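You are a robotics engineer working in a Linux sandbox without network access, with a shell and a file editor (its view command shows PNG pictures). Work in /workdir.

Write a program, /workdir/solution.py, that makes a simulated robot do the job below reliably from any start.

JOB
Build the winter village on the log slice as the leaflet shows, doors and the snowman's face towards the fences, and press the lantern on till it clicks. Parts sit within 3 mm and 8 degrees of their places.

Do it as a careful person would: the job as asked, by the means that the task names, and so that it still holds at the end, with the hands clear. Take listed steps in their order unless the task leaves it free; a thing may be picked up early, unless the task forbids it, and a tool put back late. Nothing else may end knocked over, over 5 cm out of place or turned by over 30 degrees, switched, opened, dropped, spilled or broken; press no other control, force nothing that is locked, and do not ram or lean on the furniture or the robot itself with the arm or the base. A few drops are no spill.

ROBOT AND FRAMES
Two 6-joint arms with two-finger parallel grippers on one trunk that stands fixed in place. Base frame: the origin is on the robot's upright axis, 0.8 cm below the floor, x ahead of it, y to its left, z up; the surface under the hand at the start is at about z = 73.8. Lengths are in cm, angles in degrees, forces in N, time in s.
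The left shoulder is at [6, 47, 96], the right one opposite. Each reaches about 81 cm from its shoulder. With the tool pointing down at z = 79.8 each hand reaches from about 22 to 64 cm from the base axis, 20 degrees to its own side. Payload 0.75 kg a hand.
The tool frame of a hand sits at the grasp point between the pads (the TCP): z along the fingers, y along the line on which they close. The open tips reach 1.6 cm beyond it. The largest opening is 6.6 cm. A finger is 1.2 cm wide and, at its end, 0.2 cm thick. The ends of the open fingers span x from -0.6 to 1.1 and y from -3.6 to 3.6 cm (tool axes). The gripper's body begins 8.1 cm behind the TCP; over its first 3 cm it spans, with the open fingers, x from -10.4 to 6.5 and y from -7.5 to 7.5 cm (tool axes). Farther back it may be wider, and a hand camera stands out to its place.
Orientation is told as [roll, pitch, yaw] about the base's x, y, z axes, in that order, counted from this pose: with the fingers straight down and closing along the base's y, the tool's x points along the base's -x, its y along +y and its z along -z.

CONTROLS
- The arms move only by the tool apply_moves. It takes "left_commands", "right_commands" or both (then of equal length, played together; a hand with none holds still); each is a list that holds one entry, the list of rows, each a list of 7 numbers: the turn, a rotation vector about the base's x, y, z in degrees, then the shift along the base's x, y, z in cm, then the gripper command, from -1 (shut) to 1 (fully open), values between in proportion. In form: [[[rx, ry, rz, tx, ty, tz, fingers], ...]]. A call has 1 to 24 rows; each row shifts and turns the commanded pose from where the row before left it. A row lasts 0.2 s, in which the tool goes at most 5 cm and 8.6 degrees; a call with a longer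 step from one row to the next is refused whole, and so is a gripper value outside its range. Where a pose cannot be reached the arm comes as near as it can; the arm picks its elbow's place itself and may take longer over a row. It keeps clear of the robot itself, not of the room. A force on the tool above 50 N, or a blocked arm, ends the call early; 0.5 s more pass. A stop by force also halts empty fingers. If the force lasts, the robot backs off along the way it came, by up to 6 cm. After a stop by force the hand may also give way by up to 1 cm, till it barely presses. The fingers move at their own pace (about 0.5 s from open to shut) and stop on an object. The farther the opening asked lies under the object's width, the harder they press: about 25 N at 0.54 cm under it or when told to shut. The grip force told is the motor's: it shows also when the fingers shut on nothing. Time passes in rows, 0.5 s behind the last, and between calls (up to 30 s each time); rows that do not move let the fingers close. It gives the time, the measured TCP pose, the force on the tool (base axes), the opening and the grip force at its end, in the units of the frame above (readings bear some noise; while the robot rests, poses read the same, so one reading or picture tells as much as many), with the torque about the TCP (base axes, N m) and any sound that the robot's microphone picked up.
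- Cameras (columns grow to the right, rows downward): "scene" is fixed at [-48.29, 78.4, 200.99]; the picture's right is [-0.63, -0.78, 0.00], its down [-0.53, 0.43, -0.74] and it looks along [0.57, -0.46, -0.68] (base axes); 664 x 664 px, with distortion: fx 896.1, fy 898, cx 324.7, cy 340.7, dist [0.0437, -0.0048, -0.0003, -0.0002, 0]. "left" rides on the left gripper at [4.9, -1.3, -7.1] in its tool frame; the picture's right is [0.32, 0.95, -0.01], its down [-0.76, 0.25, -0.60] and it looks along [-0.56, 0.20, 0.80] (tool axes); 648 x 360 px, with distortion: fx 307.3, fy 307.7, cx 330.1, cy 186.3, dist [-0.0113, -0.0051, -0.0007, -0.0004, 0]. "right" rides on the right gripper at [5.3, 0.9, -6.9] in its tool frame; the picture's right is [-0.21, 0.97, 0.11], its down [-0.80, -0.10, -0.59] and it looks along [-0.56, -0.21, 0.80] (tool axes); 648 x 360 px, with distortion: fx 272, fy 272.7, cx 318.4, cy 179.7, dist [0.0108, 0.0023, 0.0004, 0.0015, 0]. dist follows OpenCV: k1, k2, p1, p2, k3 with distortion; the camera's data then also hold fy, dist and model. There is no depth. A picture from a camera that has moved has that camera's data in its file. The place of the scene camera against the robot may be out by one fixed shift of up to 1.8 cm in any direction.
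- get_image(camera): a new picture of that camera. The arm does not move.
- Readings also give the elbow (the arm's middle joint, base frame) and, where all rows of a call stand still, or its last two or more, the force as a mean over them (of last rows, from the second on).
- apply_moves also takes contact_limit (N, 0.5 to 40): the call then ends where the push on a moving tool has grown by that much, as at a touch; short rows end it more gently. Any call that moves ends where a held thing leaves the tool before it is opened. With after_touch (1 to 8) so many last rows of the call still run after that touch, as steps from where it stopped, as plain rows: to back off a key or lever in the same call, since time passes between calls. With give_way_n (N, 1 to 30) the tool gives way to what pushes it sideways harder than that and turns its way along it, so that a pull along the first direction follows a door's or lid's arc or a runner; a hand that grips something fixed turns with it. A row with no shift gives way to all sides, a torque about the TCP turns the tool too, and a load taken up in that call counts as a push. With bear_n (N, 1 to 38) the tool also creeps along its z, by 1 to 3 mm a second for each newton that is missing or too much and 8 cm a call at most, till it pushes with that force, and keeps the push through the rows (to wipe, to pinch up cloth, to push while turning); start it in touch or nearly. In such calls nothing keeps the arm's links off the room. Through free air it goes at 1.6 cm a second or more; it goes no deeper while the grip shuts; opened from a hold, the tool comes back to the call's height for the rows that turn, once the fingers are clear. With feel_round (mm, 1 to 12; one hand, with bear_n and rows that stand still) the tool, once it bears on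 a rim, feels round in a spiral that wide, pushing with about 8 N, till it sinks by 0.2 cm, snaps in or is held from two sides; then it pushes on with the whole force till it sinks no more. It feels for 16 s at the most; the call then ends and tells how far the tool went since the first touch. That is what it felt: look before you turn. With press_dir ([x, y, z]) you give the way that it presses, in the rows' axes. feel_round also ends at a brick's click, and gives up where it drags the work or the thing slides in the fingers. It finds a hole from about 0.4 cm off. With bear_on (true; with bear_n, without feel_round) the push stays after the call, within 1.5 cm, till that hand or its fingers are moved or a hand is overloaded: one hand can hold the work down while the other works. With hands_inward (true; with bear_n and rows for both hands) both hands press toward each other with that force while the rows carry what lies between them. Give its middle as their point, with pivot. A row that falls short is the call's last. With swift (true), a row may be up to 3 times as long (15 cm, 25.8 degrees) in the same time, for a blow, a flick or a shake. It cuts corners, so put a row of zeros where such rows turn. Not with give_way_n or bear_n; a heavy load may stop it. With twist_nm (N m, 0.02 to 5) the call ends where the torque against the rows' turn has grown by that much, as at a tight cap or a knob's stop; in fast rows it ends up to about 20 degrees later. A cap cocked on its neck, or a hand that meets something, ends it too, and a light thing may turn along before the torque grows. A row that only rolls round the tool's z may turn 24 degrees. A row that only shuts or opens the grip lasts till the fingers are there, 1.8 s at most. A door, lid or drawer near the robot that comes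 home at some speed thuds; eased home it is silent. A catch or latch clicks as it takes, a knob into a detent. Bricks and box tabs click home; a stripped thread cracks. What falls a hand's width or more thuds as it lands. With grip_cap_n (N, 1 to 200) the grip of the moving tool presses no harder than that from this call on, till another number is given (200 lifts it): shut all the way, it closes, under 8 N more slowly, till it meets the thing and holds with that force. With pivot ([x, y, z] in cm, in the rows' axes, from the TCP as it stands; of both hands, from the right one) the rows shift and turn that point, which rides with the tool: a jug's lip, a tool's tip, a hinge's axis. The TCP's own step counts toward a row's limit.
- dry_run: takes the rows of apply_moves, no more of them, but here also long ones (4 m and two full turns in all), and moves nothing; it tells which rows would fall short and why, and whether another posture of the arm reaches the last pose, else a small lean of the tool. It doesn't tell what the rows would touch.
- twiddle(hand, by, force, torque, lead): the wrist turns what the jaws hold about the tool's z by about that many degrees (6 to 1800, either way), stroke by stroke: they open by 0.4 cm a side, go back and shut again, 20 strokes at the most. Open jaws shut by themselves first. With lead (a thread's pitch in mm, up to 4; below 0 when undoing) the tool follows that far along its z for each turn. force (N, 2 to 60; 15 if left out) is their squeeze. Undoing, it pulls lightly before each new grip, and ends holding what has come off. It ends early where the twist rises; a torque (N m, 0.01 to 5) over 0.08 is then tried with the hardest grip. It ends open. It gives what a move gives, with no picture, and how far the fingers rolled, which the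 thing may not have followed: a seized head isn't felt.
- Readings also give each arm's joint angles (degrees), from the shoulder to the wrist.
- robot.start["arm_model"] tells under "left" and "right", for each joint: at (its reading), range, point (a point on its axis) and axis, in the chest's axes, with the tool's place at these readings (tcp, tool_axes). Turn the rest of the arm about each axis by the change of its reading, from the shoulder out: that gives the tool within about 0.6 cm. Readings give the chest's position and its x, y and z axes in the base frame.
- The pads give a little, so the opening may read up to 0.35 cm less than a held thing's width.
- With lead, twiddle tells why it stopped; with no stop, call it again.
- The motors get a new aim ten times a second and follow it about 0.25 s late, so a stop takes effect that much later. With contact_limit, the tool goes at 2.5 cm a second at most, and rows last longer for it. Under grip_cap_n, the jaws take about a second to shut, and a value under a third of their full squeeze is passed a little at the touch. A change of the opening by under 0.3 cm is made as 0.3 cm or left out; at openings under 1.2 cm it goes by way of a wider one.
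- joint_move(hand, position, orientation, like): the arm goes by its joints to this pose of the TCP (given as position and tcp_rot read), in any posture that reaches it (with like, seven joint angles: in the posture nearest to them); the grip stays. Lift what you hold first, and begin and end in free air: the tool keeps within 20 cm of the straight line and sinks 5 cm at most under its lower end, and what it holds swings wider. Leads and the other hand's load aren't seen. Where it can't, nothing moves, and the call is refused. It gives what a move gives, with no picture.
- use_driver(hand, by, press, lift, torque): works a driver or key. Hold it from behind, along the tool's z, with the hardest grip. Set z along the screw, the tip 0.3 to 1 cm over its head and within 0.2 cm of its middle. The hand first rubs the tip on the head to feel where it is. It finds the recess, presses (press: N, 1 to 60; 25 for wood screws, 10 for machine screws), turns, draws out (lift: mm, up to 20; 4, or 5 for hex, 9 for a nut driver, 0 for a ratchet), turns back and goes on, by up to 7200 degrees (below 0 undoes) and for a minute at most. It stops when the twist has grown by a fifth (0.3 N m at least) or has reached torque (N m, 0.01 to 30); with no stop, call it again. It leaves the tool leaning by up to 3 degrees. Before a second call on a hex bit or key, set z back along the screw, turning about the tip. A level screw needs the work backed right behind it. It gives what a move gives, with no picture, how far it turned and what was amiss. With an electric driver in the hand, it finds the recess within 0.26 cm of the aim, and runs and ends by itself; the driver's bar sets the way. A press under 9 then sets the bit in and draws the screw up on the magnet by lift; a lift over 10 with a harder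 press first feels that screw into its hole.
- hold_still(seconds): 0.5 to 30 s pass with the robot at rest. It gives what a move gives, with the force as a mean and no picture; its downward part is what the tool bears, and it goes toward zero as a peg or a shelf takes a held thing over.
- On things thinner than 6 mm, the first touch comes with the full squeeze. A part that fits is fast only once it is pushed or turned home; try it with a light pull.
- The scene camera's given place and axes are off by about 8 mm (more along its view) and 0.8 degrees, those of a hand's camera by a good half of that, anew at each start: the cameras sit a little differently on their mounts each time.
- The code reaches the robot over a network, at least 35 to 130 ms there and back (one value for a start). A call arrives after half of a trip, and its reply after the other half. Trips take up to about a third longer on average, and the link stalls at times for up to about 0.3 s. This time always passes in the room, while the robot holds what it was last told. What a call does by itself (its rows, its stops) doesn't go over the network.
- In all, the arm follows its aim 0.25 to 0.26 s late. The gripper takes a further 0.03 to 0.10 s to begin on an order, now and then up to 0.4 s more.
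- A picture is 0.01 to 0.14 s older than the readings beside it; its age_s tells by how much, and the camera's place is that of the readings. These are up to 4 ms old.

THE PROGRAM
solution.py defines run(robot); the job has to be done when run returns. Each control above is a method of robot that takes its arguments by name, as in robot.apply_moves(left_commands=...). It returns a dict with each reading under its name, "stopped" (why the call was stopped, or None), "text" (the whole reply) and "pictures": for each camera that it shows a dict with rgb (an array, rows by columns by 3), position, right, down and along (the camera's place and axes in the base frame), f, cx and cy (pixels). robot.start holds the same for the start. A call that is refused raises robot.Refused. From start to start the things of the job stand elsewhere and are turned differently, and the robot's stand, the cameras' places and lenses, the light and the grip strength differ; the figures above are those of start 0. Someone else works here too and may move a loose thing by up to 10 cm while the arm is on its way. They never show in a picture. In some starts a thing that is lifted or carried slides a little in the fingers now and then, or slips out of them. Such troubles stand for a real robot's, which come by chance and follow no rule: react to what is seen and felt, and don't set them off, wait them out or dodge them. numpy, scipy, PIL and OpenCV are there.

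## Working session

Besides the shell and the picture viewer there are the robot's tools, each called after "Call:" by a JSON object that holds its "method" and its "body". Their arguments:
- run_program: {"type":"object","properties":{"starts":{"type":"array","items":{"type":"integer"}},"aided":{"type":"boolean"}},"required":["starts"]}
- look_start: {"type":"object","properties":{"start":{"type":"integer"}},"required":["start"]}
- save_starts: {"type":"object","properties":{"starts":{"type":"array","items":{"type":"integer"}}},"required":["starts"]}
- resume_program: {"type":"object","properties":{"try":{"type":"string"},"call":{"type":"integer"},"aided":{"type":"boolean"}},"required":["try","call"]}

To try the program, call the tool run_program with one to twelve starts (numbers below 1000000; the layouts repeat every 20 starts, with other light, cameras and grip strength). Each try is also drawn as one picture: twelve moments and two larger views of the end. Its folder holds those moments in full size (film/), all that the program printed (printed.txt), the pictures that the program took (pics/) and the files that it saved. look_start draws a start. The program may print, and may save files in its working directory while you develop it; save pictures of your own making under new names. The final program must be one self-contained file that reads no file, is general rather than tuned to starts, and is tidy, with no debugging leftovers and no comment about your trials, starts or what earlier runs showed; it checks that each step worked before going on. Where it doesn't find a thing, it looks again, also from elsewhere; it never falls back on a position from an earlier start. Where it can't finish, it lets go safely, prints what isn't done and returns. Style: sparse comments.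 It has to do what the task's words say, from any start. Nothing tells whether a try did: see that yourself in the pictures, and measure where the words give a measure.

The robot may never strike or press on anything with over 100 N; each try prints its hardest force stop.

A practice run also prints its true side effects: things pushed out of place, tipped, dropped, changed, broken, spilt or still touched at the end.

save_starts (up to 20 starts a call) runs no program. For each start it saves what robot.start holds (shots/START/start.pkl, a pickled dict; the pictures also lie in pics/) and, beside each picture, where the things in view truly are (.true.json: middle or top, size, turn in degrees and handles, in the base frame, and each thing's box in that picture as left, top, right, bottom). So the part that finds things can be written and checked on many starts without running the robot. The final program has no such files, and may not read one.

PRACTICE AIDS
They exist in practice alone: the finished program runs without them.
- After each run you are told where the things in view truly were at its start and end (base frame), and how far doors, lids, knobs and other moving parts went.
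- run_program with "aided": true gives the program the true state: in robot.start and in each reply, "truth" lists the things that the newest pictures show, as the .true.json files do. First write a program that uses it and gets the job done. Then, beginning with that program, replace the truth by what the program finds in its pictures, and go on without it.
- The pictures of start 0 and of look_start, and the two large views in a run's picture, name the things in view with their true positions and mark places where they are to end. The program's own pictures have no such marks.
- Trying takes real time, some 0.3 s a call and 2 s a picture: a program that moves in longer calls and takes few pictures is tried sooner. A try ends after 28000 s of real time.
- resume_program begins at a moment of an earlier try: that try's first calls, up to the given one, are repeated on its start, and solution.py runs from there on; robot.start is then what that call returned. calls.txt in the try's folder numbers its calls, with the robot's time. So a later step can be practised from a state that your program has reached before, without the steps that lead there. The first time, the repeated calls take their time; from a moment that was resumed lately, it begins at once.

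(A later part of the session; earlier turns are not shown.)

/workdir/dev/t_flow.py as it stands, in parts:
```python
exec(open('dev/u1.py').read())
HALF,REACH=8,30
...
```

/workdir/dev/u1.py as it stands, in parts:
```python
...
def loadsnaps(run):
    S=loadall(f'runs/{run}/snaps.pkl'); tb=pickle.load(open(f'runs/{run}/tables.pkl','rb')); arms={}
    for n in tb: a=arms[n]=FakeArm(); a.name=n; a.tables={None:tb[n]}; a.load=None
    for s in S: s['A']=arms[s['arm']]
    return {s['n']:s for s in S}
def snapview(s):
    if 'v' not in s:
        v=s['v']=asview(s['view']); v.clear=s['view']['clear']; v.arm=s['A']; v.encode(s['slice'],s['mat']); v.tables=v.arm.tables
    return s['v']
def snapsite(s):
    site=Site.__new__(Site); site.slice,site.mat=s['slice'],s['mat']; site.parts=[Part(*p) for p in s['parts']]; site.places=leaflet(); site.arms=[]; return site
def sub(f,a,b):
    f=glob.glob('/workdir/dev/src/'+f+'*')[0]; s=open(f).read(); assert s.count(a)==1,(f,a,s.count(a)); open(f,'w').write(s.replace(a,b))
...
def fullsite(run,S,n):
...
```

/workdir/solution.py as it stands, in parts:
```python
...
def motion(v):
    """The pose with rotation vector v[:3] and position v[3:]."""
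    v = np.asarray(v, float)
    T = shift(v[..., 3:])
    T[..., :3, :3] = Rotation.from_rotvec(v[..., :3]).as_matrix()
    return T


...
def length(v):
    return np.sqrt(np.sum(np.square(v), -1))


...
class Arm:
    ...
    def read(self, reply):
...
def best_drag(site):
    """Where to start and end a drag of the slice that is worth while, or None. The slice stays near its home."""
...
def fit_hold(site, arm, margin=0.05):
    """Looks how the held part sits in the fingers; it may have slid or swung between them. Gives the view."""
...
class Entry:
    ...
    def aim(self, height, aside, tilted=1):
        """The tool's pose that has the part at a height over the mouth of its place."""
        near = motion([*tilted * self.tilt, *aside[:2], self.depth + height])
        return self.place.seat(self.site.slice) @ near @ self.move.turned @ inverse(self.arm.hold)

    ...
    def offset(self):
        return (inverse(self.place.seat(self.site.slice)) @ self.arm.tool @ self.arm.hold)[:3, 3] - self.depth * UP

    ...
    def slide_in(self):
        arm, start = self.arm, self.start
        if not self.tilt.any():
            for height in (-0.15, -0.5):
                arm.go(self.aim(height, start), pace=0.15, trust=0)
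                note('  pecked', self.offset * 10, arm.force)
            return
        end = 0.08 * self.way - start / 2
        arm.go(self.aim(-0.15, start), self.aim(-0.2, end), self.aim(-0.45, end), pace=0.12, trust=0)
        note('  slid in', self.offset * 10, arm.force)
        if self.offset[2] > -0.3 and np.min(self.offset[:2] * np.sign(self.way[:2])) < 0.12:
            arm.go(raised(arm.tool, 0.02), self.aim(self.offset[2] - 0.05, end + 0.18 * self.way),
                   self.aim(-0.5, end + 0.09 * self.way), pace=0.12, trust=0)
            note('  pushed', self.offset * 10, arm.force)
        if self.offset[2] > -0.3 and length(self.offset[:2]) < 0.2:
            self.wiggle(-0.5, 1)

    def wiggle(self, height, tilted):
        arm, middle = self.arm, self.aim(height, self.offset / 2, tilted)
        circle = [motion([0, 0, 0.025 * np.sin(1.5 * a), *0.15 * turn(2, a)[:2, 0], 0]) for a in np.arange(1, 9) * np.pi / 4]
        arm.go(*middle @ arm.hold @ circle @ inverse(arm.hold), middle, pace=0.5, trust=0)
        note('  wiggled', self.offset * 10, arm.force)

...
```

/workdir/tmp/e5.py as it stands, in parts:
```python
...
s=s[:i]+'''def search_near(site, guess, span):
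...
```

View /workdir/tmp/a.jpg

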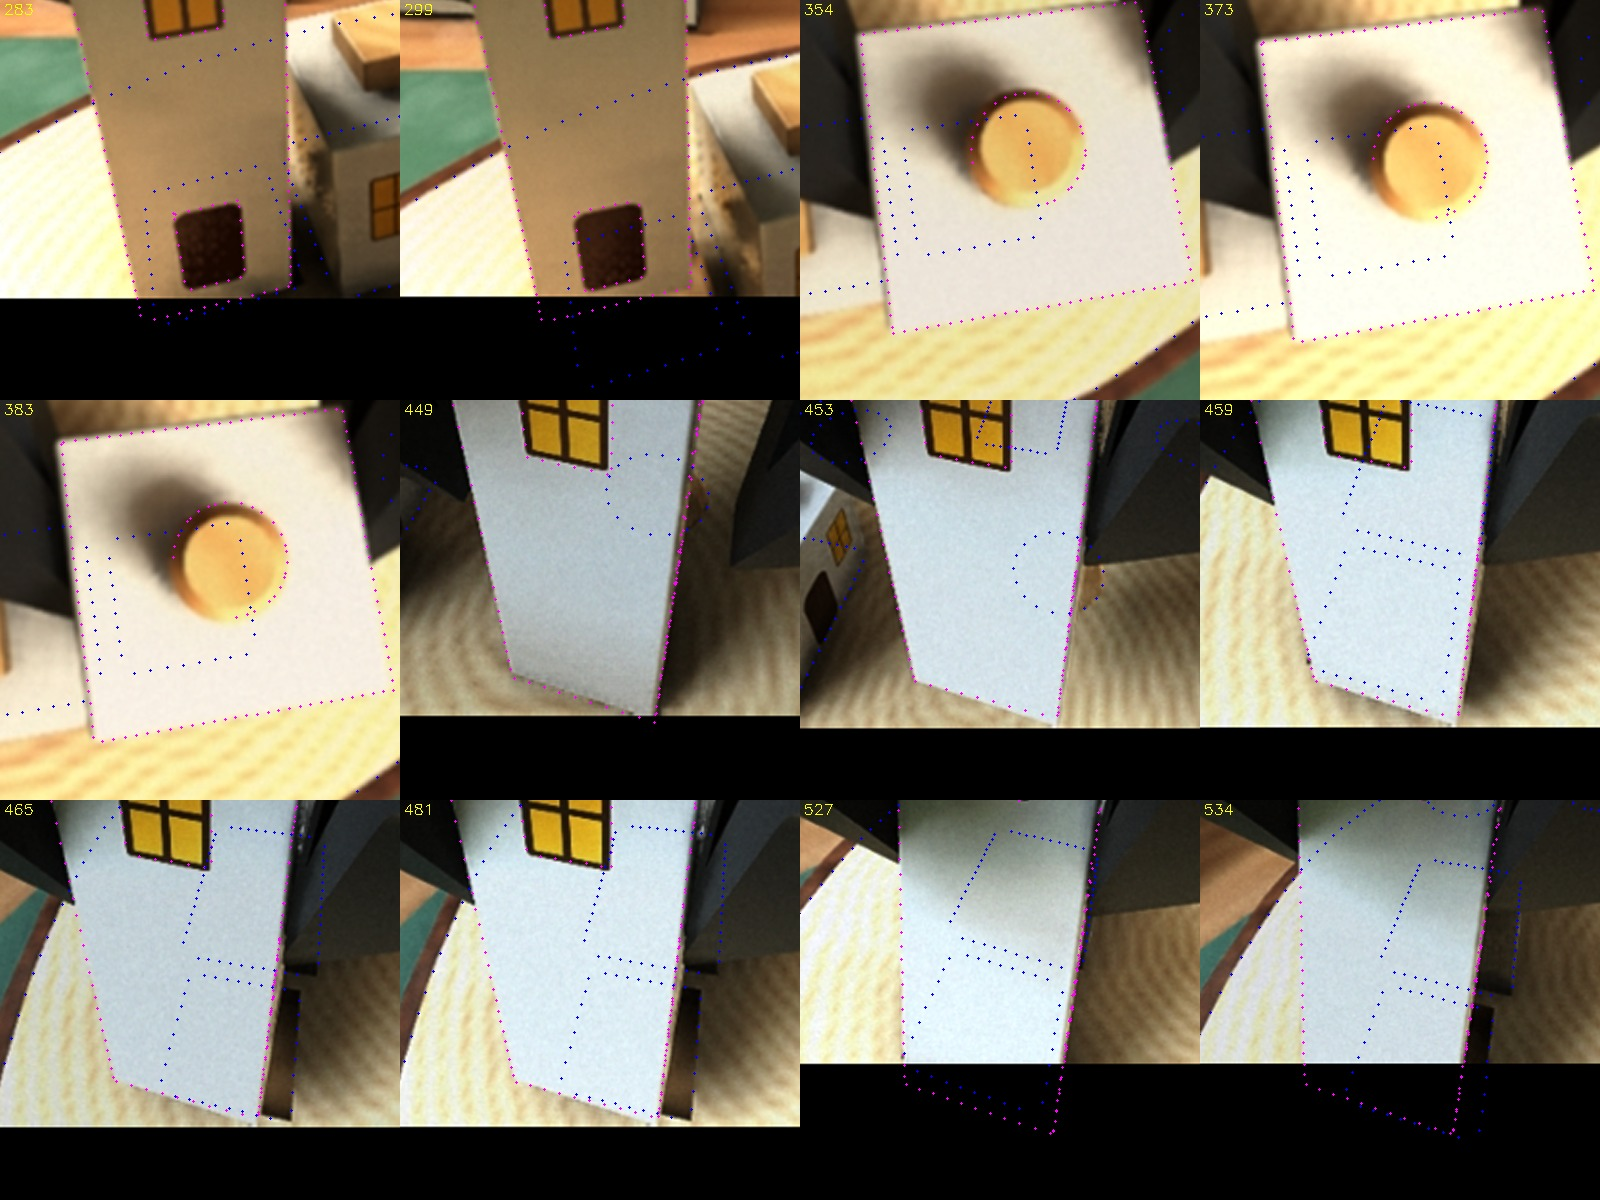

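```bash
cd /workdir; cat > dev/q20.py <<'E'
import re,glob,sys,collections,numpy as np
np.set_printoptions(precision=1,suppress=True,linewidth=200)
arr=lambda s:[np.array(x.split(),float) for x in re.findall(r'\[([-\d\. e+]+)\]',s)]
C=collections.defaultdict(list); Y=[]; W=collections.defaultdict(list)
for f in sorted(sum([glob.glob(f'runs/{p}*/notes.txt') for p in sys.argv[1:]],[])):
    for l in open(f):
        m=re.search(r'PLAN (.*) (left|right) cost (\S+) grip (\d) lean (\S+)',l)
        if m: name=m[1]; key=m.groups()[1:]; yaw=0; res=[]; out=''
        if 'hold met' in l: a=arr(l); res.append(a[1][2])
        if 'SLID' in l: yaw+=a[1][2]+a[0][2]; res=[]
        if 'at mouth' in l: out+=' |'
        for k in('slid in','pushed','wiggled'):
            if k in l:
                b=arr(l)[0]; out+=k[0]+'%.0f,%.0f,%.1f '%tuple(b)
                if 'down' not in prev: W[name,k].append(b[2]<-3)
        if 'RESULT' in l:
            n=int(l.split()[-1]); C[name].append(n)
            if name in('tower','church','cottage','fence','blue roof','brown roof'):
                Y.append((abs(yaw),n>0,n>1))
                if n>2 : print(f[5:17],name,*key,'yaw %.1f res %.1f'%(yaw,np.median(res or [0])),n,out)
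        prev=l
for k,v in C.items(): print(k,dict(sorted(collections.Counter(v).items())),[(s[0],len(W[k,s]),int(sum(W[k,s]))) for s in('slid in','pushed','wiggled')])
Y=np.array(Y)
for lo,hi in((0,.5),(.5,1),(1,1.5),(1.5,9)): m=(Y[:,0]>=lo)&(Y[:,0]<hi); print(lo,hi,m.sum(),Y[m,1].mean(),Y[m,2].mean())
E
python3 dev/q20.py 016 017 018 019
```

```text
018_start108 fence right 7.47 1 20.00 yaw -0.7 res 0.1 4  |s-9,4,6.4  |s-8,0,8.4 p-2,5,8.5  |s-6,4,6.2 p-7,-3,4.0  |s-5,1,8.0 p-1,-3,5.4  |s-2,1,-5.0 
019_start113 tower right 6.47 1 30.00 yaw -0.1 res -0.3 9  |s3,1,-0.6 p2,-1,0.1  |s0,-1,0.0 p3,-1,-0.2  |s0,1,-0.2 p2,-0,-0.6  |s2,-0,-0.2 p3,-1,-0.1  |s2,-0,-0.2 p4,-1,-0.3 
019_start113 tower right 8.85 1 -25.00 yaw 0.0 res 0.1 9  |s1,0,-0.8 p3,-1,-1.0  |s2,2,-1.4 p3,-1,-1.2  |s2,-1,-1.5 p2,-2,-1.3  |s1,1,-1.7 p3,-0,-0.6  |s3,-2,-1.3 
019_start113 tower left 1.54 0 15.00 yaw -2.4 res 2.1 9  |s1,2,-1.7  |s3,1,-1.0 p4,1,-0.8  |s3,2,-1.6  |s3,1,-1.3 p4,1,-1.1  |s2,2,-1.9 
019_start114 tower left 14.52 1 50.00 yaw 0.0 res -0.8 9  |s2,7,-0.2  |s3,-0,0.3 p3,1,0.5  |s1,5,-0.5 p3,7,-0.5  |s2,-1,0.1 p3,1,0.3  |s3,6,0.4 
fence {0: 79, 1: 10, 2: 4, 4: 1} [('s', 116, 81), ('p', 28, 7), ('w', 6, 5)]
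cottage {0: 41, 1: 7} [('s', 55, 44), ('p', 4, 3), ('w', 1, 0)]
church {0: 46, 1: 1} [('s', 48, 34), ('p', 14, 9), ('w', 3, 3)]
tower {0: 32, 1: 12, 2: 4, 9: 4} [('s', 88, 32), ('p', 44, 13), ('w', 4, 2)]
brown roof {0: 37, 1: 8, 2: 2} [('s', 59, 34), ('p', 12, 3), ('w', 0, 0)]
blue roof {0: 40, 1: 6} [('s', 52, 34), ('p', 18, 9), ('w', 2, 0)]
spire {0: 41, 1: 4, 2: 1} [('s', 0, 0), ('p', 0, 0), ('w', 0, 0)]
snowman body {0: 25, 1: 17, 2: 4, 3: 1, 9: 1} [('s', 80, 27), ('p', 43, 11), ('w', 15, 8)]
snowman head {0: 37, 1: 7, 2: 2} [('s', 0, 0), ('p', 0, 0), ('w', 0, 0)]
hat {0: 37, 1: 7, 2: 1, 3: 1} [('s', 0, 0), ('p', 0, 0), ('w', 0, 0)]
lamp post {0: 27, 1: 14, 2: 4, 5: 1} [('s', 73, 32), ('p', 35, 6), ('w', 9, 6)]
lantern {0: 36, 1: 7, 2: 2, 4: 1, 9: 2} [('s', 0, 0), ('p', 0, 0), ('w', 0, 0)]
fir {0: 74, 1: 11, 2: 6, 9: 1} [('s', 122, 67), ('p', 47, 12), ('w', 11, 9)]
spruce {0: 72, 1: 10, 2: 3, 5: 1, 6: 1} [('s', 114, 75), ('p', 32, 8), ('w', 9, 6)]
lamp {1: 1} [('s', 2, 1), ('p', 0, 0), ('w', 0, 0)]
0 0.5 320 0.159375 0.0375
0.5 1 13 0.5384615384615384 0.15384615384615385
1 1.5 0 nan nan
1.5 9 1 1.0 1.0/workdir/dev/q20.py:24: RuntimeWarning: Mean of empty slice.
  for lo,hi in((0,.5),(.5,1),(1,1.5),(1.5,9)): m=(Y[:,0]>=lo)&(Y[:,0]<hi); print(lo,hi,m.sum(),Y[m,1].mean(),Y[m,2].mean())
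numpy/_core/_methods.py:144: RuntimeWarning: invalid value encountered in scalar divide
  ret = ret.dtype.type(ret / rcount)
```

```bash
cd /workdir; export OMP_NUM_THREADS=1; cat > tmp/x.py <<'E'
exec(open('dev/u1.py').read())
sub('60',"length(self.offset[:2]) < 0.2:","length(self.offset[:2]) < min(0.2 + 0.12 * self.attempt, 0.45):")
sub('60','''        arm, middle = self.arm, self.aim(height, self.offset / 2, tilted)
        circle = [motion([0, 0, 0.025 * np.sin(1.5 * a)''','''        arm, middle, twist = self.arm, self.aim(height, self.offset / 2, tilted), 0.025 + 0.008 * self.attempt
        circle = [motion([0, 0, twist * np.sin(1.5 * a)''')
E
python3 tmp/x.py; cat > tmp/y.py <<'E'
exec(open('dev/u1.py').read())
run='019_start115'; S=loadsnaps(run); prev=snapview(S[827]); a=S[831]['A']; a.hold=a.first_hold=S[831]['hold']
for n in (831,833,835,837,842):
    s=S[n]; site=snapsite(s); v=snapview(s); a.load=site.parts[s['load']]; a.tool=v.tool; a.width=v.width; a.look=lambda:v; a.last_view=prev
    fit_hold(site,a,n==831); prev=v; print(a.hold_known)
run='019_start114'; S=loadsnaps(run); n=[k for k in sorted(S) if len(S[k]['parts'])==17][0]; site=fullsite(run,S,n); t=time.time(); d=best_drag(site); print(d[0].name,d[1][:,:3,3],time.time()-t)
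E
python3 tmp/y.py; cat dev/src/*.py dev/rec.py > solution.py; rm -f runs/013_*/snaps.pkl runs/014_*/snaps.pkl; df -h . | tail -1
```

```text
   crown [ 1.1  -6.93  1.35 -0.21  0.56 -1.31]
   hold met 0.78 slid 0.77 w 3.45 [-0.08  0.38  0.08  0.29 -0.05 -0.14] [ 0.05  0.04 -0.08  0.37  0.12 -1.54]
True
   crown [ 0.27  0.26  0.75  0.15 -0.23  0.05]
   hold met 0.73 slid 0.72 w 3.45 [-0.1   0.22  0.05  0.03  0.2  -0.15] [-0.18 -0.38  0.03  0.35  0.17 -1.65]
True
   crown [ 0.04  0.06  0.11  0.02 -0.04  0.02]
   hold met 0.77 slid 0.58 w 3.42 [-0.48  0.21  0.09  0.    0.32 -0.06] [ 0.48  1.24  0.05 -0.43 -0.23  2.9 ]
True
   crown [ 1.07  3.52  0.92  0.4   0.12 -0.86]
   hold met 0.61 slid 0.58 w 3.39 [-0.35 -0.38  0.07 -0.64 -0.03 -0.11] [ 0.02 -0.87 -0.12 -0.91 -0.38  1.52]
True
   crown False
   hold met 0.28 slid 0.46 w 3.28 [ 0.8   1.56 -0.26 -0.34  0.11 -0.13] [ 1.52 -1.58 -0.43 -1.1  -0.01 -3.89]
  SLID
False
  hardship 67.34906809921526 26.587164702110634
left [[52.37  8.05 77.31]
 [48.21  9.85 77.31]] 17.6355562210083
/dev/vda        252G   39G   43G  48% /
```

Call:
{"method": "run_program", "body": {"starts": [133,134,135,149,146,141,147,130,131,132,138,139]}}

```text
start 133: the program ran to its end; ended at 1278 s after 793 calls; force stops 0; side effects: none; picture: runs/020_start133/film.png
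truly, at the start (base frame, cm): log slice middle [46.2, -2.4, 76.2], turned -57.0 degrees; white church middle [51.3, 23.8, 77.6], turned 99.0 degrees; white tower middle [56.0, -33.6, 79.6], turned -130.0 degrees; red cottage middle [60.7, -17.2, 77.3], turned 132.0 degrees; blue church roof middle [42.2, 21.6, 76.5], turned -51.0 degrees; brown cottage roof middle [53.1, -25.3, 76.5], turned -94.0 degrees; blue spire middle [24.7, 30.4, 77.5], turned -9.0 degrees; tall green fir middle [30.1, 31.2, 79.4], turned 97.0 degrees; tall green fir middle [64.3, -28.2, 79.4], turned 131.0 degrees; small teal spruce middle [48.3, 32.8, 78.4], turned -18.0 degrees; small teal spruce middle [38.0, 31.9, 78.4], turned 65.0 degrees; snowman body middle [48.0, -31.7, 77.4], turned -116.0 degrees; snowman head middle [44.0, -27.7, 76.6], turned -120.0 degrees; top hat middle [40.9, -34.9, 75.9], turned -146.0 degrees; lamp post middle [33.7, 22.6, 77.5], turned 107.0 degrees; short picket fence middle [26.2, 19.8, 77.1], turned 90.0 degrees
truly, at the end (base frame, cm): log slice middle [46.6, -2.1, 76.2], turned -56.0 degrees; white church middle [51.9, 0.9, 79.2], turned -56.0 degrees; white tower middle [49.4, 4.5, 81.2], turned -56.0 degrees; red cottage middle [52.9, -10.6, 78.9], turned -56.0 degrees; blue church roof middle [51.9, 0.9, 82.5], turned 124.0 degrees; brown cottage roof middle [52.9, -10.6, 81.9], turned -56.0 degrees; blue spire middle [49.4, 4.5, 87.5], turned 86.0 degrees; tall green fir middle [44.1, 8.8, 81.0], turned -161.0 degrees; tall green fir middle [57.0, -4.6, 81.0], turned -160.0 degrees; small teal spruce middle [47.2, -14.1, 80.0], turned -74.0 degrees; small teal spruce middle [37.4, 6.3, 80.0], turned 112.0 degrees; snowman body middle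 [47.1, -6.0, 79.0], turned 99.0 degrees; snowman head middle [46.8, -6.2, 82.1], turned -56.0 degrees; top hat middle [47.2, -6.0, 83.9], turned -158.0 degrees; lamp post middle [42.9, 0.7, 79.9], turned -108.0 degrees; short picket fence middle [41.4, -9.1, 78.7], turned -56.0 degrees

start 134: the program ran to its end; ended at 1438 s after 863 calls; force stops 0; side effects: none; picture: runs/020_start134/film.png
truly, at the start (base frame, cm): log slice middle [54.9, 3.6, 75.3], turned -87.0 degrees; white church middle [61.1, 27.0, 76.6], turned 131.0 degrees; white tower middle [60.5, -28.9, 78.7], turned -171.0 degrees; red cottage middle [66.2, -17.4, 76.3], turned -79.0 degrees; blue church roof middle [52.6, 31.6, 75.6], turned 77.0 degrees; brown cottage roof middle [60.0, -18.7, 75.6], turned 29.0 degrees; blue spire middle [35.5, 38.6, 76.6], turned 158.0 degrees; tall green fir middle [42.7, 39.2, 78.5], turned -109.0 degrees; tall green fir middle [66.8, -28.2, 78.5], turned 104.0 degrees; small teal spruce middle [51.0, 41.2, 77.5], turned -79.0 degrees; small teal spruce middle [62.2, 38.6, 77.5], turned -53.0 degrees; snowman body middle [53.1, -25.4, 76.4], turned -24.0 degrees; snowman head middle [50.6, -19.8, 75.6], turned -73.0 degrees; top hat middle [46.5, -26.9, 75.0], turned 110.0 degrees; lamp post middle [45.9, 30.2, 76.6], turned 74.0 degrees; short picket fence middle [39.9, 27.5, 76.2], turned 47.0 degrees
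truly, at the end (base frame, cm): log slice middle [51.5, 5.9, 75.3], turned -82.0 degrees; white church middle [57.6, 6.3, 78.2], turned -82.0 degrees; white tower middle [56.9, 10.6, 80.3], turned -82.0 degrees; red cottage middle [53.5, -4.5, 77.9], turned -82.0 degrees; blue church roof middle [57.5, 6.3, 81.6], turned -82.0 degrees; brown cottage roof middle [53.5, -4.4, 81.0], turned -82.0 degrees; blue spire middle [56.9, 10.6, 86.6], turned 88.0 degrees; tall green fir middle [54.0, 16.8, 80.1], turned -1.0 degrees; tall green fir middle [59.7, -0.9, 80.1], turned 85.0 degrees; small teal spruce middle [46.8, -5.1, 79.1], turned -59.0 degrees; snowman body middle [50.2, 2.1, 78.0], turned 36.0 degrees; snowman head middle [49.9, 2.1, 81.2], turned -82.0 degrees; top hat middle [50.3, 2.2, 82.9], turned 78.0 degrees; lamp post middle [49.4, 10.1, 79.0], turned 31.0 degrees; short picket fence middle [42.7, 9.6, 77.8], turned -82.0 degrees; short picket fence middle [43.8, 2.0, 77.8], turned -82.0 degrees

start 135: the program ran to its end; ended at 1534 s after 884 calls; force stops 0; side effects: none; picture: runs/020_start135/film.png
truly, at the start (base frame, cm): log slice middle [47.6, -3.7, 75.8], turned -81.0 degrees; white church middle [60.2, 17.4, 77.1], turned 112.0 degrees; white tower middle [46.2, -38.3, 79.2], turned 91.0 degrees; red cottage middle [53.0, -28.2, 76.8], turned 133.0 degrees; blue church roof middle [51.4, 18.8, 76.1], turned -20.0 degrees; brown cottage roof middle [45.9, -28.3, 76.1], turned 107.0 degrees; blue spire middle [53.5, 24.9, 77.1], turned 163.0 degrees; tall green fir middle [48.5, 27.7, 79.0], turned -60.0 degrees; tall green fir middle [51.3, -40.2, 79.0], turned 168.0 degrees; small teal spruce middle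 [63.3, 26.4, 78.0], turned 64.0 degrees; small teal spruce middle [38.1, 30.8, 78.0], turned 30.0 degrees; snowman body middle [36.0, -38.7, 76.9], turned 25.0 degrees; snowman head middle [38.1, -30.9, 76.1], turned 74.0 degrees; top hat middle [30.0, -35.0, 75.5], turned 129.0 degrees; lamp post middle [45.5, 19.4, 77.1], turned 71.0 degrees; short picket fence middle [36.8, 16.4, 76.7], turned -70.0 degrees
truly, at the end (base frame, cm): log slice middle [43.9, -3.7, 75.8], turned -87.0 degrees; white church middle [49.9, -3.8, 78.7], turned -87.0 degrees; white tower middle [49.7, 0.6, 80.8], turned -87.0 degrees; red cottage middle [44.9, -14.2, 78.4], turned -87.0 degrees; blue church roof middle [49.9, -3.8, 82.1], turned -88.0 degrees; brown cottage roof middle [45.0, -14.2, 81.5], turned 93.0 degrees; blue spire middle [49.7, 0.5, 87.1], turned 75.0 degrees; tall green fir middle [47.3, 7.0, 80.6], turned -28.0 degrees; tall green fir middle [51.5, -11.1, 80.6], turned 82.0 degrees; small teal spruce middle [38.2, -14.2, 79.6], turned 78.0 degrees; small teal spruce middle [40.2, 8.3, 79.6], turned 157.0 degrees; snowman body middle [42.3, -7.3, 78.5], turned 14.0 degrees; snowman head middle [41.9, -7.3, 81.7], turned -87.0 degrees; top hat middle [42.3, -7.3, 83.5], turned 144.0 degrees; lamp post middle [42.1, 0.7, 79.5], turned -14.0 degrees; short picket fence middle [35.4, 0.9, 78.3], turned 93.0 degrees

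start 149: the program ran to its end; ended at 714 s after 326 calls; force stops 0; side effects: none; picture: runs/020_start149/film.png
truly, at the start (base frame, cm): log slice middle [45.7, 16.0, 75.1], turned -68.0 degrees; white church middle [53.3, 40.3, 76.5], turned -123.0 degrees; white tower middle [27.9, 46.7, 78.5], turned 57.0 degrees; red cottage middle [61.2, -1.0, 76.2], turned -159.0 degrees; blue church roof middle [43.6, 43.8, 75.4], turned -89.0 degrees; brown cottage roof middle [53.3, -4.9, 75.4], turned -6.0 degrees; blue spire middle [49.4, 55.2, 76.4], turned 71.0 degrees; tall green fir middle [35.8, 50.0, 78.3], turned -153.0 degrees; tall green fir middle [63.4, -13.4, 78.3], turned -107.0 degrees; small teal spruce middle [58.7, -11.4, 77.3], turned 129.0 degrees; small teal spruce middle [41.1, 51.0, 77.3], turned -11.0 degrees; snowman head middle [45.0, -7.4, 75.5], turned -109.0 degrees; lamp post middle [36.2, 41.3, 76.4], turned 77.0 degrees; short picket fence middle [29.2, 38.4, 76.0], turned -141.0 degrees; short picket fence middle [38.2, -7.8, 76.0], turned -117.0 degrees; yellow lantern middle [34.7, -1.1, 75.1], turned 170.0 degrees
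truly, at the end (base frame, cm): log slice middle [42.9, 14.4, 75.1], turned -82.0 degrees; white church middle [48.9, 14.8, 78.1], turned -82.0 degrees; white tower middle [48.3, 19.2, 80.1], turned -82.0 degrees; red cottage middle [44.9, 4.1, 77.8], turned -82.0 degrees; blue church roof middle [43.6, 43.8, 75.4], turned -89.0 degrees; brown cottage roof middle [63.1, -5.7, 75.4], turned -5.0 degrees; blue spire middle [49.4, 55.2, 76.4], turned 71.0 degrees; tall green fir middle [35.8, 50.0, 78.3], turned -153.0 degrees; tall green fir middle [63.4, -13.4, 78.3], turned -107.0 degrees; small teal spruce middle [58.7, -11.4, 77.3], turned 129.0 degrees; small teal spruce middle [41.1, 51.0, 77.3], turned -11.0 degrees; snowman body middle [47.9, -17.4, 76.3], turned 71.0 degrees; snowman head middle [45.0, -7.4, 75.5], turned -109.0 degrees; top hat middle [40.3, -15.8, 74.8], turned 76.0 degrees; lamp post middle [36.3, 41.3, 76.4], turned 77.0 degrees; short picket fence middle [34.1, 18.2, 77.6], turned -82.0 degrees
Not finished: no hand can bring the brown roof to its place. Not in place: brown roof, blue roof, spire, snowman body, snowman head, hat, lamp post, lantern, fir, fir, spruce, spruce. Lantern clicked: False.

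start 146: the program ran to its end; ended at 1129 s after 692 calls; force stops 0; side effects: none; picture: runs/020_start146/film.png
truly, at the start (base frame, cm): log slice middle [45.5, -2.6, 76.2], turned -80.0 degrees; white church middle [60.0, 21.6, 77.5], turned 14.0 degrees; white tower middle [46.1, -33.2, 79.6], turned 174.0 degrees; red cottage middle [56.0, -22.3, 77.2], turned 97.0 degrees; blue church roof middle [50.7, 23.8, 76.5], turned 29.0 degrees; brown cottage roof middle [46.0, -26.1, 76.5], turned 142.0 degrees; tall green fir middle [44.5, 30.4, 79.4], turned 110.0 degrees; tall green fir middle [55.6, -37.1, 79.4], turned 26.0 degrees; small teal spruce middle [50.9, 34.8, 78.4], turned 174.0 degrees; small teal spruce middle [38.5, 32.3, 78.4], turned -61.0 degrees; snowman body middle [38.8, -33.2, 77.3], turned -139.0 degrees; snowman head middle [39.1, -25.8, 76.5], turned 84.0 degrees; top hat middle [29.7, -32.4, 75.9], turned 24.0 degrees; lamp post middle [43.4, 24.5, 77.5], turned 158.0 degrees; short picket fence middle [37.7, 21.2, 77.1], turned 77.0 degrees; short picket fence middle [33.5, -23.7, 77.1], turned -129.0 degrees
truly, at the end (base frame, cm): log slice middle [46.0, -2.4, 76.2], turned -80.0 degrees; white church middle [52.0, -1.7, 79.1], turned -80.0 degrees; white tower middle [51.2, 2.6, 81.2], turned -80.0 degrees; red cottage middle [48.4, -12.6, 78.8], turned -80.0 degrees; brown cottage roof middle [48.4, -12.6, 81.9], turned 100.0 degrees; blue spire middle [51.2, 2.6, 87.5], turned 24.0 degrees; tall green fir middle [48.0, 8.6, 81.0], turned 120.0 degrees; tall green fir middle [54.5, -8.8, 81.0], turned -39.0 degrees; small teal spruce middle [40.9, 9.0, 80.0], turned -149.0 degrees; small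 teal spruce middle [41.8, -13.6, 80.0], turned -114.0 degrees; snowman body middle [44.9, -6.2, 78.9], turned -3.0 degrees; snowman head middle [44.5, -6.2, 82.1], turned -81.0 degrees; top hat middle [44.8, -6.2, 83.8], turned 169.0 degrees; lamp post middle [43.7, 1.7, 79.9], turned 92.0 degrees; short picket fence middle [37.0, 1.0, 78.7], turned 100.0 degrees; short picket fence middle [38.4, -6.7, 78.7], turned 100.0 degrees

start 141: the program ran to its end; ended at 1287 s after 765 calls; force stops 0; side effects: none; picture: runs/020_start141/film.png
truly, at the start (base frame, cm): log slice middle [46.9, 3.2, 75.1], turned -73.0 degrees; white church middle [57.0, 24.7, 76.5], turned 92.0 degrees; white tower middle [33.9, 33.1, 78.5], turned -171.0 degrees; red cottage middle [57.7, -21.8, 76.2], turned 171.0 degrees; blue church roof middle [47.6, 23.8, 75.4], turned 166.0 degrees; brown cottage roof middle [49.8, -19.5, 75.4], turned -176.0 degrees; blue spire middle [50.3, -32.0, 76.4], turned 59.0 degrees; tall green fir middle [39.9, 34.5, 78.3], turned -14.0 degrees; tall green fir middle [58.6, -30.6, 78.3], turned -104.0 degrees; small teal spruce middle [52.1, 35.3, 77.3], turned -117.0 degrees; small teal spruce middle [45.7, 35.1, 77.3], turned 98.0 degrees; snowman body middle [41.7, -33.2, 76.3], turned -174.0 degrees; snowman head middle [43.6, -24.9, 75.5], turned 142.0 degrees; top hat middle [35.9, -33.8, 74.8], turned 27.0 degrees; lamp post middle [27.4, 41.9, 76.0], turned -152.0 degrees; short picket fence middle [34.4, 22.8, 76.0], turned -77.0 degrees
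truly, at the end (base frame, cm): log slice middle [43.6, 3.1, 75.1], turned -81.0 degrees; white church middle [49.6, 3.6, 78.1], turned -81.0 degrees; white tower middle [48.9, 7.9, 80.1], turned -82.0 degrees; red cottage middle [45.7, -7.2, 77.8], turned -81.0 degrees; blue church roof middle [49.6, 3.6, 81.4], turned -81.0 degrees; brown cottage roof middle [45.7, -7.2, 80.8], turned -81.0 degrees; blue spire middle [48.9, 7.9, 86.4], turned -69.0 degrees; tall green fir middle [46.0, 14.1, 79.9], turned 117.0 degrees; tall green fir middle [51.8, -3.5, 79.9], turned -11.0 degrees; small teal spruce middle [39.0, -7.9, 78.9], turned -36.0 degrees; small teal spruce middle [38.8, 14.7, 78.9], turned -112.0 degrees; snowman body middle [42.3, -0.6, 77.9], turned 148.0 degrees; snowman head middle [41.9, -0.7, 81.0], turned -81.0 degrees; top hat middle [42.3, -0.7, 82.8], turned -41.0 degrees; lamp post middle [41.4, 7.3, 78.8], turned -20.0 degrees; short picket fence middle [34.7, 6.8, 77.6], turned -81.0 degrees

start 147: the program ran to its end; ended at 1433 s after 849 calls; force stops 0; side effects: none; picture: runs/020_start147/film.png
truly, at the start (base frame, cm): log slice middle [49.9, 12.6, 75.1], turned -105.0 degrees; white church middle [63.0, 35.2, 76.4], turned 131.0 degrees; white tower middle [63.0, 45.5, 78.5], turned 14.0 degrees; red cottage middle [63.5, -6.0, 76.1], turned 45.0 degrees; blue church roof middle [53.5, 36.9, 75.4], turned 23.0 degrees; brown cottage roof middle [52.7, -10.7, 75.4], turned 9.0 degrees; blue spire middle [37.3, 45.7, 76.4], turned -76.0 degrees; tall green fir middle [47.0, 48.3, 78.2], turned 155.0 degrees; tall green fir middle [61.7, -17.5, 78.2], turned -13.0 degrees; small teal spruce middle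 [54.4, 48.7, 77.2], turned 165.0 degrees; small teal spruce middle [56.1, -18.3, 77.2], turned -76.0 degrees; snowman body middle [45.6, -20.6, 76.2], turned -44.0 degrees; snowman head middle [45.1, -10.5, 75.4], turned -143.0 degrees; top hat middle [35.8, -19.5, 74.8], turned -81.0 degrees; lamp post middle [46.0, 39.5, 76.4], turned -46.0 degrees; short picket fence middle [38.4, 34.6, 76.0], turned -178.0 degrees
truly, at the end (base frame, cm): log slice middle [46.7, 12.6, 75.1], turned -112.0 degrees; white church middle [52.2, 9.9, 78.0], turned -112.0 degrees; white tower middle [53.8, 14.0, 80.1], turned -112.0 degrees; red cottage middle [43.2, 2.7, 77.7], turned -112.0 degrees; blue church roof middle [52.2, 10.0, 81.4], turned -113.0 degrees; brown cottage roof middle [43.3, 2.7, 80.8], turned 67.0 degrees; blue spire middle [53.8, 14.0, 86.4], turned 14.0 degrees; tall green fir middle [54.5, 20.8, 79.8], turned 166.0 degrees; tall green fir middle [50.5, 2.7, 79.8], turned 67.0 degrees; small teal spruce middle [48.7, 25.0, 78.8], turned -10.0 degrees; small teal spruce middle [37.1, 5.5, 78.8], turned -48.0 degrees; snowman body middle [43.7, 10.0, 77.8], turned -99.0 degrees; snowman head middle [43.4, 10.2, 80.9], turned -113.0 degrees; top hat middle [43.8, 10.1, 82.7], turned -5.0 degrees; lamp post middle [47.1, 17.3, 78.8], turned -174.0 degrees; short picket fence middle [41.1, 20.3, 77.6], turned -112.0 degrees

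start 130: the program ran to its end; ended at 1244 s after 753 calls; force stops 0; side effects: none; picture: runs/020_start130/film.png
truly, at the start (base frame, cm): log slice middle [44.1, 8.3, 74.4], turned -70.0 degrees; white church middle [52.8, 32.4, 75.8], turned 128.0 degrees; white tower middle [48.9, -23.5, 77.8], turned -161.0 degrees; red cottage middle [57.6, -9.3, 75.5], turned 108.0 degrees; blue church roof middle [43.7, 32.9, 74.7], turned 38.0 degrees; brown cottage roof middle [49.0, -14.8, 74.7], turned -18.0 degrees; blue spire middle [42.1, 45.4, 75.7], turned -136.0 degrees; tall green fir middle [33.1, 45.7, 77.6], turned -40.0 degrees; tall green fir middle [56.6, -23.0, 77.6], turned -29.0 degrees; small teal spruce middle [27.3, 40.1, 76.6], turned 142.0 degrees; small teal spruce middle [52.2, 43.3, 76.6], turned 92.0 degrees; snowman body middle [40.9, -22.0, 75.6], turned 6.0 degrees; snowman head middle [42.3, -14.3, 74.8], turned -151.0 degrees; top hat middle [32.1, -24.4, 74.1], turned 8.0 degrees; lamp post middle [35.7, 35.0, 75.7], turned 101.0 degrees; short picket fence middle [27.9, 31.9, 75.3], turned 29.0 degrees
truly, at the end (base frame, cm): log slice middle [41.1, 9.9, 74.4], turned -76.0 degrees; white church middle [47.1, 10.9, 77.4], turned -76.0 degrees; white tower middle [46.0, 15.2, 79.4], turned -76.0 degrees; red cottage middle [44.1, -0.2, 77.1], turned -76.0 degrees; blue church roof middle [47.1, 10.9, 80.7], turned -76.0 degrees; brown cottage roof middle [44.1, -0.2, 80.1], turned -76.0 degrees; blue spire middle [46.0, 15.2, 85.7], turned 107.0 degrees; tall green fir middle [42.5, 21.0, 79.2], turned 74.0 degrees; tall green fir middle [50.0, 4.0, 79.2], turned -64.0 degrees; small teal spruce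 middle [37.6, -1.5, 78.2], turned -85.0 degrees; small teal spruce middle [35.3, 21.0, 78.2], turned -146.0 degrees; snowman body middle [40.2, 6.1, 77.2], turned -169.0 degrees; snowman head middle [39.8, 6.0, 80.3], turned -76.0 degrees; top hat middle [40.2, 6.0, 82.1], turned -80.0 degrees; lamp post middle [38.6, 13.9, 78.1], turned -25.0 degrees; short picket fence middle [32.0, 12.8, 76.9], turned 104.0 degrees

start 131: the program ran to its end; ended at 1052 s after 661 calls; force stops 0; side effects: none; picture: runs/020_start131/film.png
truly, at the start (base frame, cm): log slice middle [39.8, 10.3, 75.1], turned -95.0 degrees; white church middle [46.8, 34.2, 76.4], turned -166.0 degrees; white tower middle [46.0, 45.4, 78.5], turned 24.0 degrees; red cottage middle [51.5, -9.3, 76.1], turned -75.0 degrees; blue church roof middle [36.5, 37.5, 75.4], turned -31.0 degrees; brown cottage roof middle [44.2, -9.8, 75.4], turned 101.0 degrees; blue spire middle [34.8, 47.3, 76.4], turned -103.0 degrees; tall green fir middle [26.1, 45.7, 78.2], turned 1.0 degrees; tall green fir middle [52.8, -20.1, 78.2], turned 28.0 degrees; small teal spruce middle [22.8, 40.7, 77.2], turned 26.0 degrees; small teal spruce middle [45.7, -19.4, 77.2], turned -31.0 degrees; snowman body middle [39.6, -23.7, 76.2], turned 157.0 degrees; snowman head middle [36.3, -14.3, 75.4], turned -123.0 degrees; top hat middle [31.5, -24.6, 74.8], turned -139.0 degrees; lamp post middle [29.3, 35.5, 76.4], turned -176.0 degrees; short picket fence middle [23.5, 31.9, 76.0], turned 99.0 degrees
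truly, at the end (base frame, cm): log slice middle [40.2, 10.0, 75.1], turned -95.0 degrees; white church middle [46.1, 9.1, 78.0], turned -95.0 degrees; white tower middle [46.5, 13.5, 80.1], turned -95.0 degrees; red cottage middle [39.8, -0.5, 77.7], turned -95.0 degrees; blue church roof middle [46.1, 9.0, 81.3], turned -95.0 degrees; brown cottage roof middle [39.7, -0.5, 80.7], turned 85.0 degrees; blue spire middle [46.5, 13.5, 86.3], turned -172.0 degrees; tall green fir middle [45.1, 20.1, 79.8], turned 99.0 degrees; tall green fir middle [46.7, 1.6, 79.8], turned 120.0 degrees; small teal spruce middle [38.2, 22.4, 78.8], turned -177.0 degrees; small teal spruce middle [33.1, 0.4, 78.8], turned 139.0 degrees; snowman body middle [38.1, 6.7, 77.8], turned -105.0 degrees; snowman head middle [37.7, 6.7, 80.9], turned -95.0 degrees; top hat middle [38.0, 6.7, 82.7], turned 152.0 degrees; lamp post middle [39.0, 14.6, 78.8], turned 64.0 degrees; short picket fence middle [31.8, 7.9, 77.6], turned -95.0 degrees

start 132: the program ran to its end; ended at 1213 s after 753 calls; force stops 0; side effects: none; picture: runs/020_start132/film.png
truly, at the start (base frame, cm): log slice middle [45.0, 4.4, 75.7], turned -86.0 degrees; white church middle [59.2, 23.5, 77.1], turned 105.0 degrees; white tower middle [40.6, -32.0, 79.1], turned -107.0 degrees; red cottage middle [52.1, -18.6, 76.8], turned 3.0 degrees; blue church roof middle [50.0, 25.9, 76.0], turned -134.0 degrees; brown cottage roof middle [43.9, -17.6, 76.0], turned 61.0 degrees; blue spire middle [53.9, 35.3, 77.0], turned -37.0 degrees; tall green fir middle [46.2, 36.4, 78.9], turned 160.0 degrees; tall green fir middle [51.0, -30.1, 78.9], turned -27.0 degrees; small teal spruce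 middle [36.8, 37.5, 77.9], turned -104.0 degrees; small teal spruce middle [59.5, 38.1, 77.9], turned 74.0 degrees; snowman body middle [33.8, -26.4, 76.9], turned -85.0 degrees; snowman head middle [35.2, -21.1, 76.1], turned -144.0 degrees; top hat middle [23.8, -27.8, 75.4], turned 99.0 degrees; lamp post middle [43.4, 29.7, 77.0], turned 42.0 degrees; short picket fence middle [37.1, 27.9, 76.6], turned -137.0 degrees
truly, at the end (base frame, cm): log slice middle [45.5, 4.4, 75.7], turned -86.0 degrees; white church middle [51.6, 4.4, 78.7], turned -86.0 degrees; white tower middle [51.2, 8.8, 80.7], turned -86.0 degrees; red cottage middle [46.8, -6.0, 78.4], turned -86.0 degrees; blue church roof middle [51.5, 4.4, 82.0], turned -86.0 degrees; brown cottage roof middle [46.8, -6.0, 81.4], turned -86.0 degrees; blue spire middle [51.2, 8.8, 87.0], turned -128.0 degrees; tall green fir middle [48.8, 15.1, 80.5], turned -119.0 degrees; tall green fir middle [53.3, -2.9, 80.5], turned 132.0 degrees; small teal spruce middle [41.7, 16.3, 79.5], turned 9.0 degrees; small teal spruce middle [40.0, -6.2, 79.5], turned 107.0 degrees; snowman body middle [44.0, 0.8, 78.5], turned -127.0 degrees; snowman head middle [43.6, 0.7, 81.6], turned -86.0 degrees; top hat middle [44.0, 0.7, 83.4], turned -19.0 degrees; lamp post middle [43.7, 8.8, 79.4], turned -54.0 degrees; short picket fence middle [37.0, 8.8, 78.2], turned -86.0 degrees

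start 138: the program ran to its end; ended at 1341 s after 804 calls; force stops 0; side effects: none; picture: runs/020_start138/film.png
truly, at the start (base frame, cm): log slice middle [45.6, 8.9, 75.8], turned -70.0 degrees; white church middle [57.7, 30.3, 77.2], turned 87.0 degrees; white tower middle [33.6, 38.3, 79.2], turned 152.0 degrees; red cottage middle [58.2, -12.4, 76.9], turned 135.0 degrees; blue church roof middle [47.6, 30.2, 76.1], turned 43.0 degrees; brown cottage roof middle [50.5, -14.5, 76.1], turned 74.0 degrees; blue spire middle [45.0, 40.9, 77.1], turned -158.0 degrees; tall green fir middle [38.3, 41.6, 79.0], turned -82.0 degrees; tall green fir middle [60.2, -22.5, 79.0], turned 76.0 degrees; small teal spruce middle [53.9, -23.8, 78.0], turned -120.0 degrees; small teal spruce middle [57.5, 40.6, 78.0], turned -50.0 degrees; snowman body middle [42.6, -26.0, 77.0], turned 168.0 degrees; snowman head middle [43.5, -20.0, 76.2], turned 41.0 degrees; top hat middle [38.4, -26.9, 75.5], turned -40.0 degrees; lamp post middle [40.1, 32.2, 77.1], turned -67.0 degrees; short picket fence middle [31.7, 31.0, 76.7], turned 124.0 degrees
truly, at the end (base frame, cm): log slice middle [46.2, 8.8, 75.8], turned -70.0 degrees; white church middle [52.0, 10.5, 78.8], turned -70.0 degrees; white tower middle [50.5, 14.6, 80.8], turned -70.0 degrees; red cottage middle [50.2, -0.8, 78.5], turned -70.0 degrees; blue church roof middle [52.0, 10.5, 82.1], turned -71.0 degrees; brown cottage roof middle [50.2, -0.8, 81.5], turned 110.0 degrees; blue spire middle [50.5, 14.6, 87.1], turned -17.0 degrees; tall green fir middle [46.5, 20.1, 80.6], turned 35.0 degrees; tall green fir middle [55.6, 3.9, 80.6], turned 19.0 degrees; small teal spruce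 middle [43.8, -2.8, 79.6], turned -17.0 degrees; snowman body middle [45.7, 4.9, 78.6], turned -143.0 degrees; snowman head middle [45.4, 4.9, 81.7], turned -71.0 degrees; top hat middle [45.7, 5.0, 83.5], turned 57.0 degrees; lamp post middle [43.3, 12.6, 79.5], turned -23.0 degrees; short picket fence middle [36.9, 10.8, 78.3], turned -70.0 degrees; short picket fence middle [39.5, 3.5, 78.3], turned -70.0 degrees

start 139: the program ran to its end; ended at 1341 s after 816 calls; force stops 0; side effects: none; picture: runs/020_start139/film.png
truly, at the start (base frame, cm): log slice middle [49.9, 3.2, 76.3], turned -99.0 degrees; white church middle [62.9, 26.2, 77.6], turned -2.0 degrees; white tower middle [60.7, 35.5, 79.7], turned 154.0 degrees; red cottage middle [61.7, -19.0, 77.3], turned 134.0 degrees; blue church roof middle [52.5, 26.8, 76.6], turned -54.0 degrees; brown cottage roof middle [52.1, -18.9, 76.6], turned -37.0 degrees; blue spire middle [53.8, 37.4, 77.6], turned -177.0 degrees; tall green fir middle [46.3, 35.4, 79.5], turned 162.0 degrees; tall green fir middle [62.0, -27.9, 79.5], turned -110.0 degrees; small teal spruce middle [34.5, 38.5, 78.5], turned 4.0 degrees; small teal spruce middle [53.1, -27.0, 78.5], turned -51.0 degrees; snowman body middle [48.0, -29.3, 77.4], turned -11.0 degrees; snowman head middle [47.0, -20.7, 76.6], turned 94.0 degrees; top hat middle [37.5, -31.6, 76.0], turned -126.0 degrees; lamp post middle [45.0, 29.4, 77.6], turned -126.0 degrees; short picket fence middle [36.7, 27.3, 77.2], turned -46.0 degrees
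truly, at the end (base frame, cm): log slice middle [47.0, 5.4, 76.3], turned -93.0 degrees; white church middle [53.0, 4.6, 79.2], turned -93.0 degrees; white tower middle [53.2, 9.1, 81.3], turned -93.0 degrees; red cottage middle [47.0, -5.1, 78.9], turned -93.0 degrees; blue church roof middle [53.0, 4.6, 82.6], turned 87.0 degrees; brown cottage roof middle [47.0, -5.1, 82.0], turned -93.0 degrees; blue spire middle [53.3, 9.0, 87.6], turned 152.0 degrees; tall green fir middle [51.5, 15.6, 81.1], turned -91.0 degrees; tall green fir middle [53.8, -2.8, 81.1], turned -146.0 degrees; small teal spruce middle [44.6, 17.7, 80.1], turned 143.0 degrees; small teal spruce middle [40.3, -4.5, 80.1], turned 144.0 degrees; snowman body middle [45.1, 1.9, 79.0], turned -9.0 degrees; snowman head middle [44.7, 1.9, 82.2], turned -93.0 degrees; top hat middle [45.0, 1.9, 83.9], turned -174.0 degrees; lamp post middle [45.7, 10.0, 80.0], turned 97.0 degrees; short picket fence middle [39.1, 10.7, 78.8], turned 87.0 degrees
```

```bash
cd /workdir; export OMP_NUM_THREADS=1; python3 dev/summ.py 020; dev/nt 020_start149 90 330 "hold met|slice 0|track|front|seen|mouth|slid in|pushed|down" | cut -c1-150; python3 dev/replay.py 020_start149 | tail -1
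```

```text
130 ['752', '1240', '93'] 
131 ['660', '1048', '51'] survey search tower 4 1.62 
132 ['752', '1208', '54'] 
133 ['792', '1274', '101'] survey search hat 4 1.10 ; 525:lanR0/10 a2 [the held thing left th]; 615:firR0/-30 lost
134 ['862', '1433', '106'] 136:fenR0/15 a3; 195:cotR1/25 lost; 616:lanR0/40 a2
135 ['883', '1530', '107'] survey search fir 4 1.57 ; 264:towR0/25 a2; 412:spiL0/25 lost; 667:firR0/5 a4; 770:sprL0/35 a3
138 ['803', '1336', '89'] survey search fir 4 1.24 ; 590:firR1/-35 lost; 664:sprR0/5 a2; 714:insL0/0 lost lost
139 ['815', '1336', '85'] survey search tower 4 1.55 ; survey search church 4 1.83 ; 194:cotR1/15* lost; 395:spiL0/15 lost; 474:heaR0/-15 a2
141 ['764', '1283', '81'] 320:spiR0/40 lost; 671:sprL0/25 a2
146 ['691', '1125', '47'] 579:sprL0/40 a3
147 ['848', '1429', '160'] survey search tower 4 1.76 ; 203:cotR0/15 a3; 348:blurooL0/0 [the held thing left th] DROP lost; 374:blurooL0/-15 lost; 532:heaL0/25 a2
149 ['325', '679', '259'] 290:brorooR0/25 lost; 315:brorooL0/-5 INF lost; 325:brorooL0/-5 INF UNFIN
 93 mat [ 0. 0. 1. 0.52 -0.69 -0. ]
 93 hardship 45.87 30.07
 95 dragging [1.17 0.4 1.77] [ 4.1 -2.2 3.9]
 96 dragging [-0.29 0.4 -0.05] [ 2.6 -2.3 3.7]
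 97 dragging [0.32 0.05 0.13] [ 3.2 -1.5 3.5]
 98 dragging [2.7 0.75 0.86] [ 15.2 -11.2 -4.7]
 99 dragging [3.51 0.11 2.29] [ 13.9 -10.8 -4.1]
 100 dragging [3.67 0.07 2.35] [ 14.9 -10.7 -3.9]
 107 slice moved [ 0.01 0.02 -6.02 -3.62 0.38 -0.01]
 107 hardship 36.74 28.02
 109 dragging [ 0.34 -0.85 0.67] [ 2. -1.8 4.3]
 110 dragging [ 0.03 -0.65 0.27] [ 0. -1.1 3.6]
 111 dragging [ 0.14 -1.28 0.54] [ 0. -2.1 5.8]
 112 dragging [-4.03 -7.45 0.39] [ 0.7 -9.6 10.7]
 113 dragging [ 0.41 0.88 -0.92] [ 7.2 -8.6 -6. ]
 114 dragging [-0.32 -0.09 0.28] [-0.7 -3. -4.4]
 121 slice moved [ 0. -0.03 -11.42 -1.68 3.36 -0.01]
 121 hardship 32.52 24.74
 123 dragging [-0.09 1.37 0.64] [-9.1 8.8 2.9]
 124 dragging [-0.47 0.92 -0.06] [-8.6 8.8 4. ]
 125 dragging [-0.8 -0.06 0.31] [-10.2 9.1 2.9]
 126 dragging [3.19 3.61 0.91] [-10.8 14.5 4.4]
 127 dragging [4.96 4.28 2.99] [-4.5 10.8 7.2]
 128 dragging [ 2.17 -0.81 2.89] [-5.5 11.7 8.7]
 135 slice moved [ -0.02 -0.03 -13.58 -3.05 -1.51 -0.01]
 135 PLAN fence left cost 0.12 grip 0 lean 5.00 
 142 gripped 0.49 miss [ 0.52 -0.76 -0.08]
 155 RESULT fence attempt 0
 161 sits fence [0.26 0.43 0.58] tilt 0.56 turned 0.41
 161 PLAN fence right cost 3.98 grip 0 lean 25.00 
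 169 gripped 0.49 miss [-0.68 -1.33 0.25]
 191 wiggled [ 1.61 -1.16 -7.03] [11.4 18.9 -4.2]
 194 SLID
 194 RESULT fence attempt 1
 201 sits fence [0.03 0.46 0.52] tilt 0.32 turned 0.38
 201 PLAN cottage right cost 13.71 grip 2 lean 45.00 
 210 gripped 3.09 miss [-0.14 0.6 0.95]
 230 RESULT cottage attempt 1
 236 sits cottage [-0.2 0.27 -0.33] tilt 0.63 turned 0.18
 236 PLAN church left cost 0.03 grip 0 lean 0.00 
 244 gripped 3.50 miss [ 0.76 -0.47 -0.61]
 256 RESULT church attempt 0
 262 sits church [ 0.08 -0.19 -0.19] tilt 0.29 turned 0.15
 262 PLAN tower left cost 0.59 grip 0 lean 0.00 
 269 gripped 2.69 miss [ 0.42 -1.11 0.64]
 283 RESULT tower attempt 0
 290 sits tower [ 0.61 -0.17 -0.87] tilt 0.17 turned 0.21
 290 PLAN brown roof right cost 8.46 grip 0 lean 25.00 
 305 search brown roof 16 1.88 (array([63.95, -5.7 , 73.87]), np.float64(0.9999992924886463))
 305 refit 0.91 0.91 [ 0.05 -0.01 0.01 0. 0.01 0. ] 1.87
 305 refit 0.04 0.20 [ 1.83 -118.33 53.94 36.07 4.16 49.85] 0.00
 315 search brown roof 4 1.99 (array([63.92, -5.72, 73.87]), np.float64(0.9999988400785454))
 315 refit 0.93 0.93 [-0.02 0.02 -0.01 -0.01 -0.01 0. ] 2.00
 315 refit 0.93 0.93 [-0.01 0.12 0.03 -0.04 -0.01 0. ] 1.99
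 315 sure 2.68
 315 sits brown roof [122.97 166.33 -54.32] tilt 0.13 turned 76.92
 315 PLAN brown roof left cost inf grip 0 lean -5.00 
 315 hardship 54.76 48.76
 325 search brown roof 16 1.95 (array([63.95, -5.71, 73.85]), np.float64(0.9999984361322364))
 325 refit 0.84 0.85 [-0.04 0.07 0.01 -0.02 -0.01 -0.01] 1.94
 325 refit 0.84 0.85 [ -0.51 -0.32 -179.97 -0.03 0.02 -0.01] 1.94
 325 sure 4.85
 325 PLAN brown roof left cost inf grip 0 lean -5.00 
 325 hardship 54.76 48.76
 325 UNFINISHED no hand can bring the brown roof to its place
020_start149 326
```

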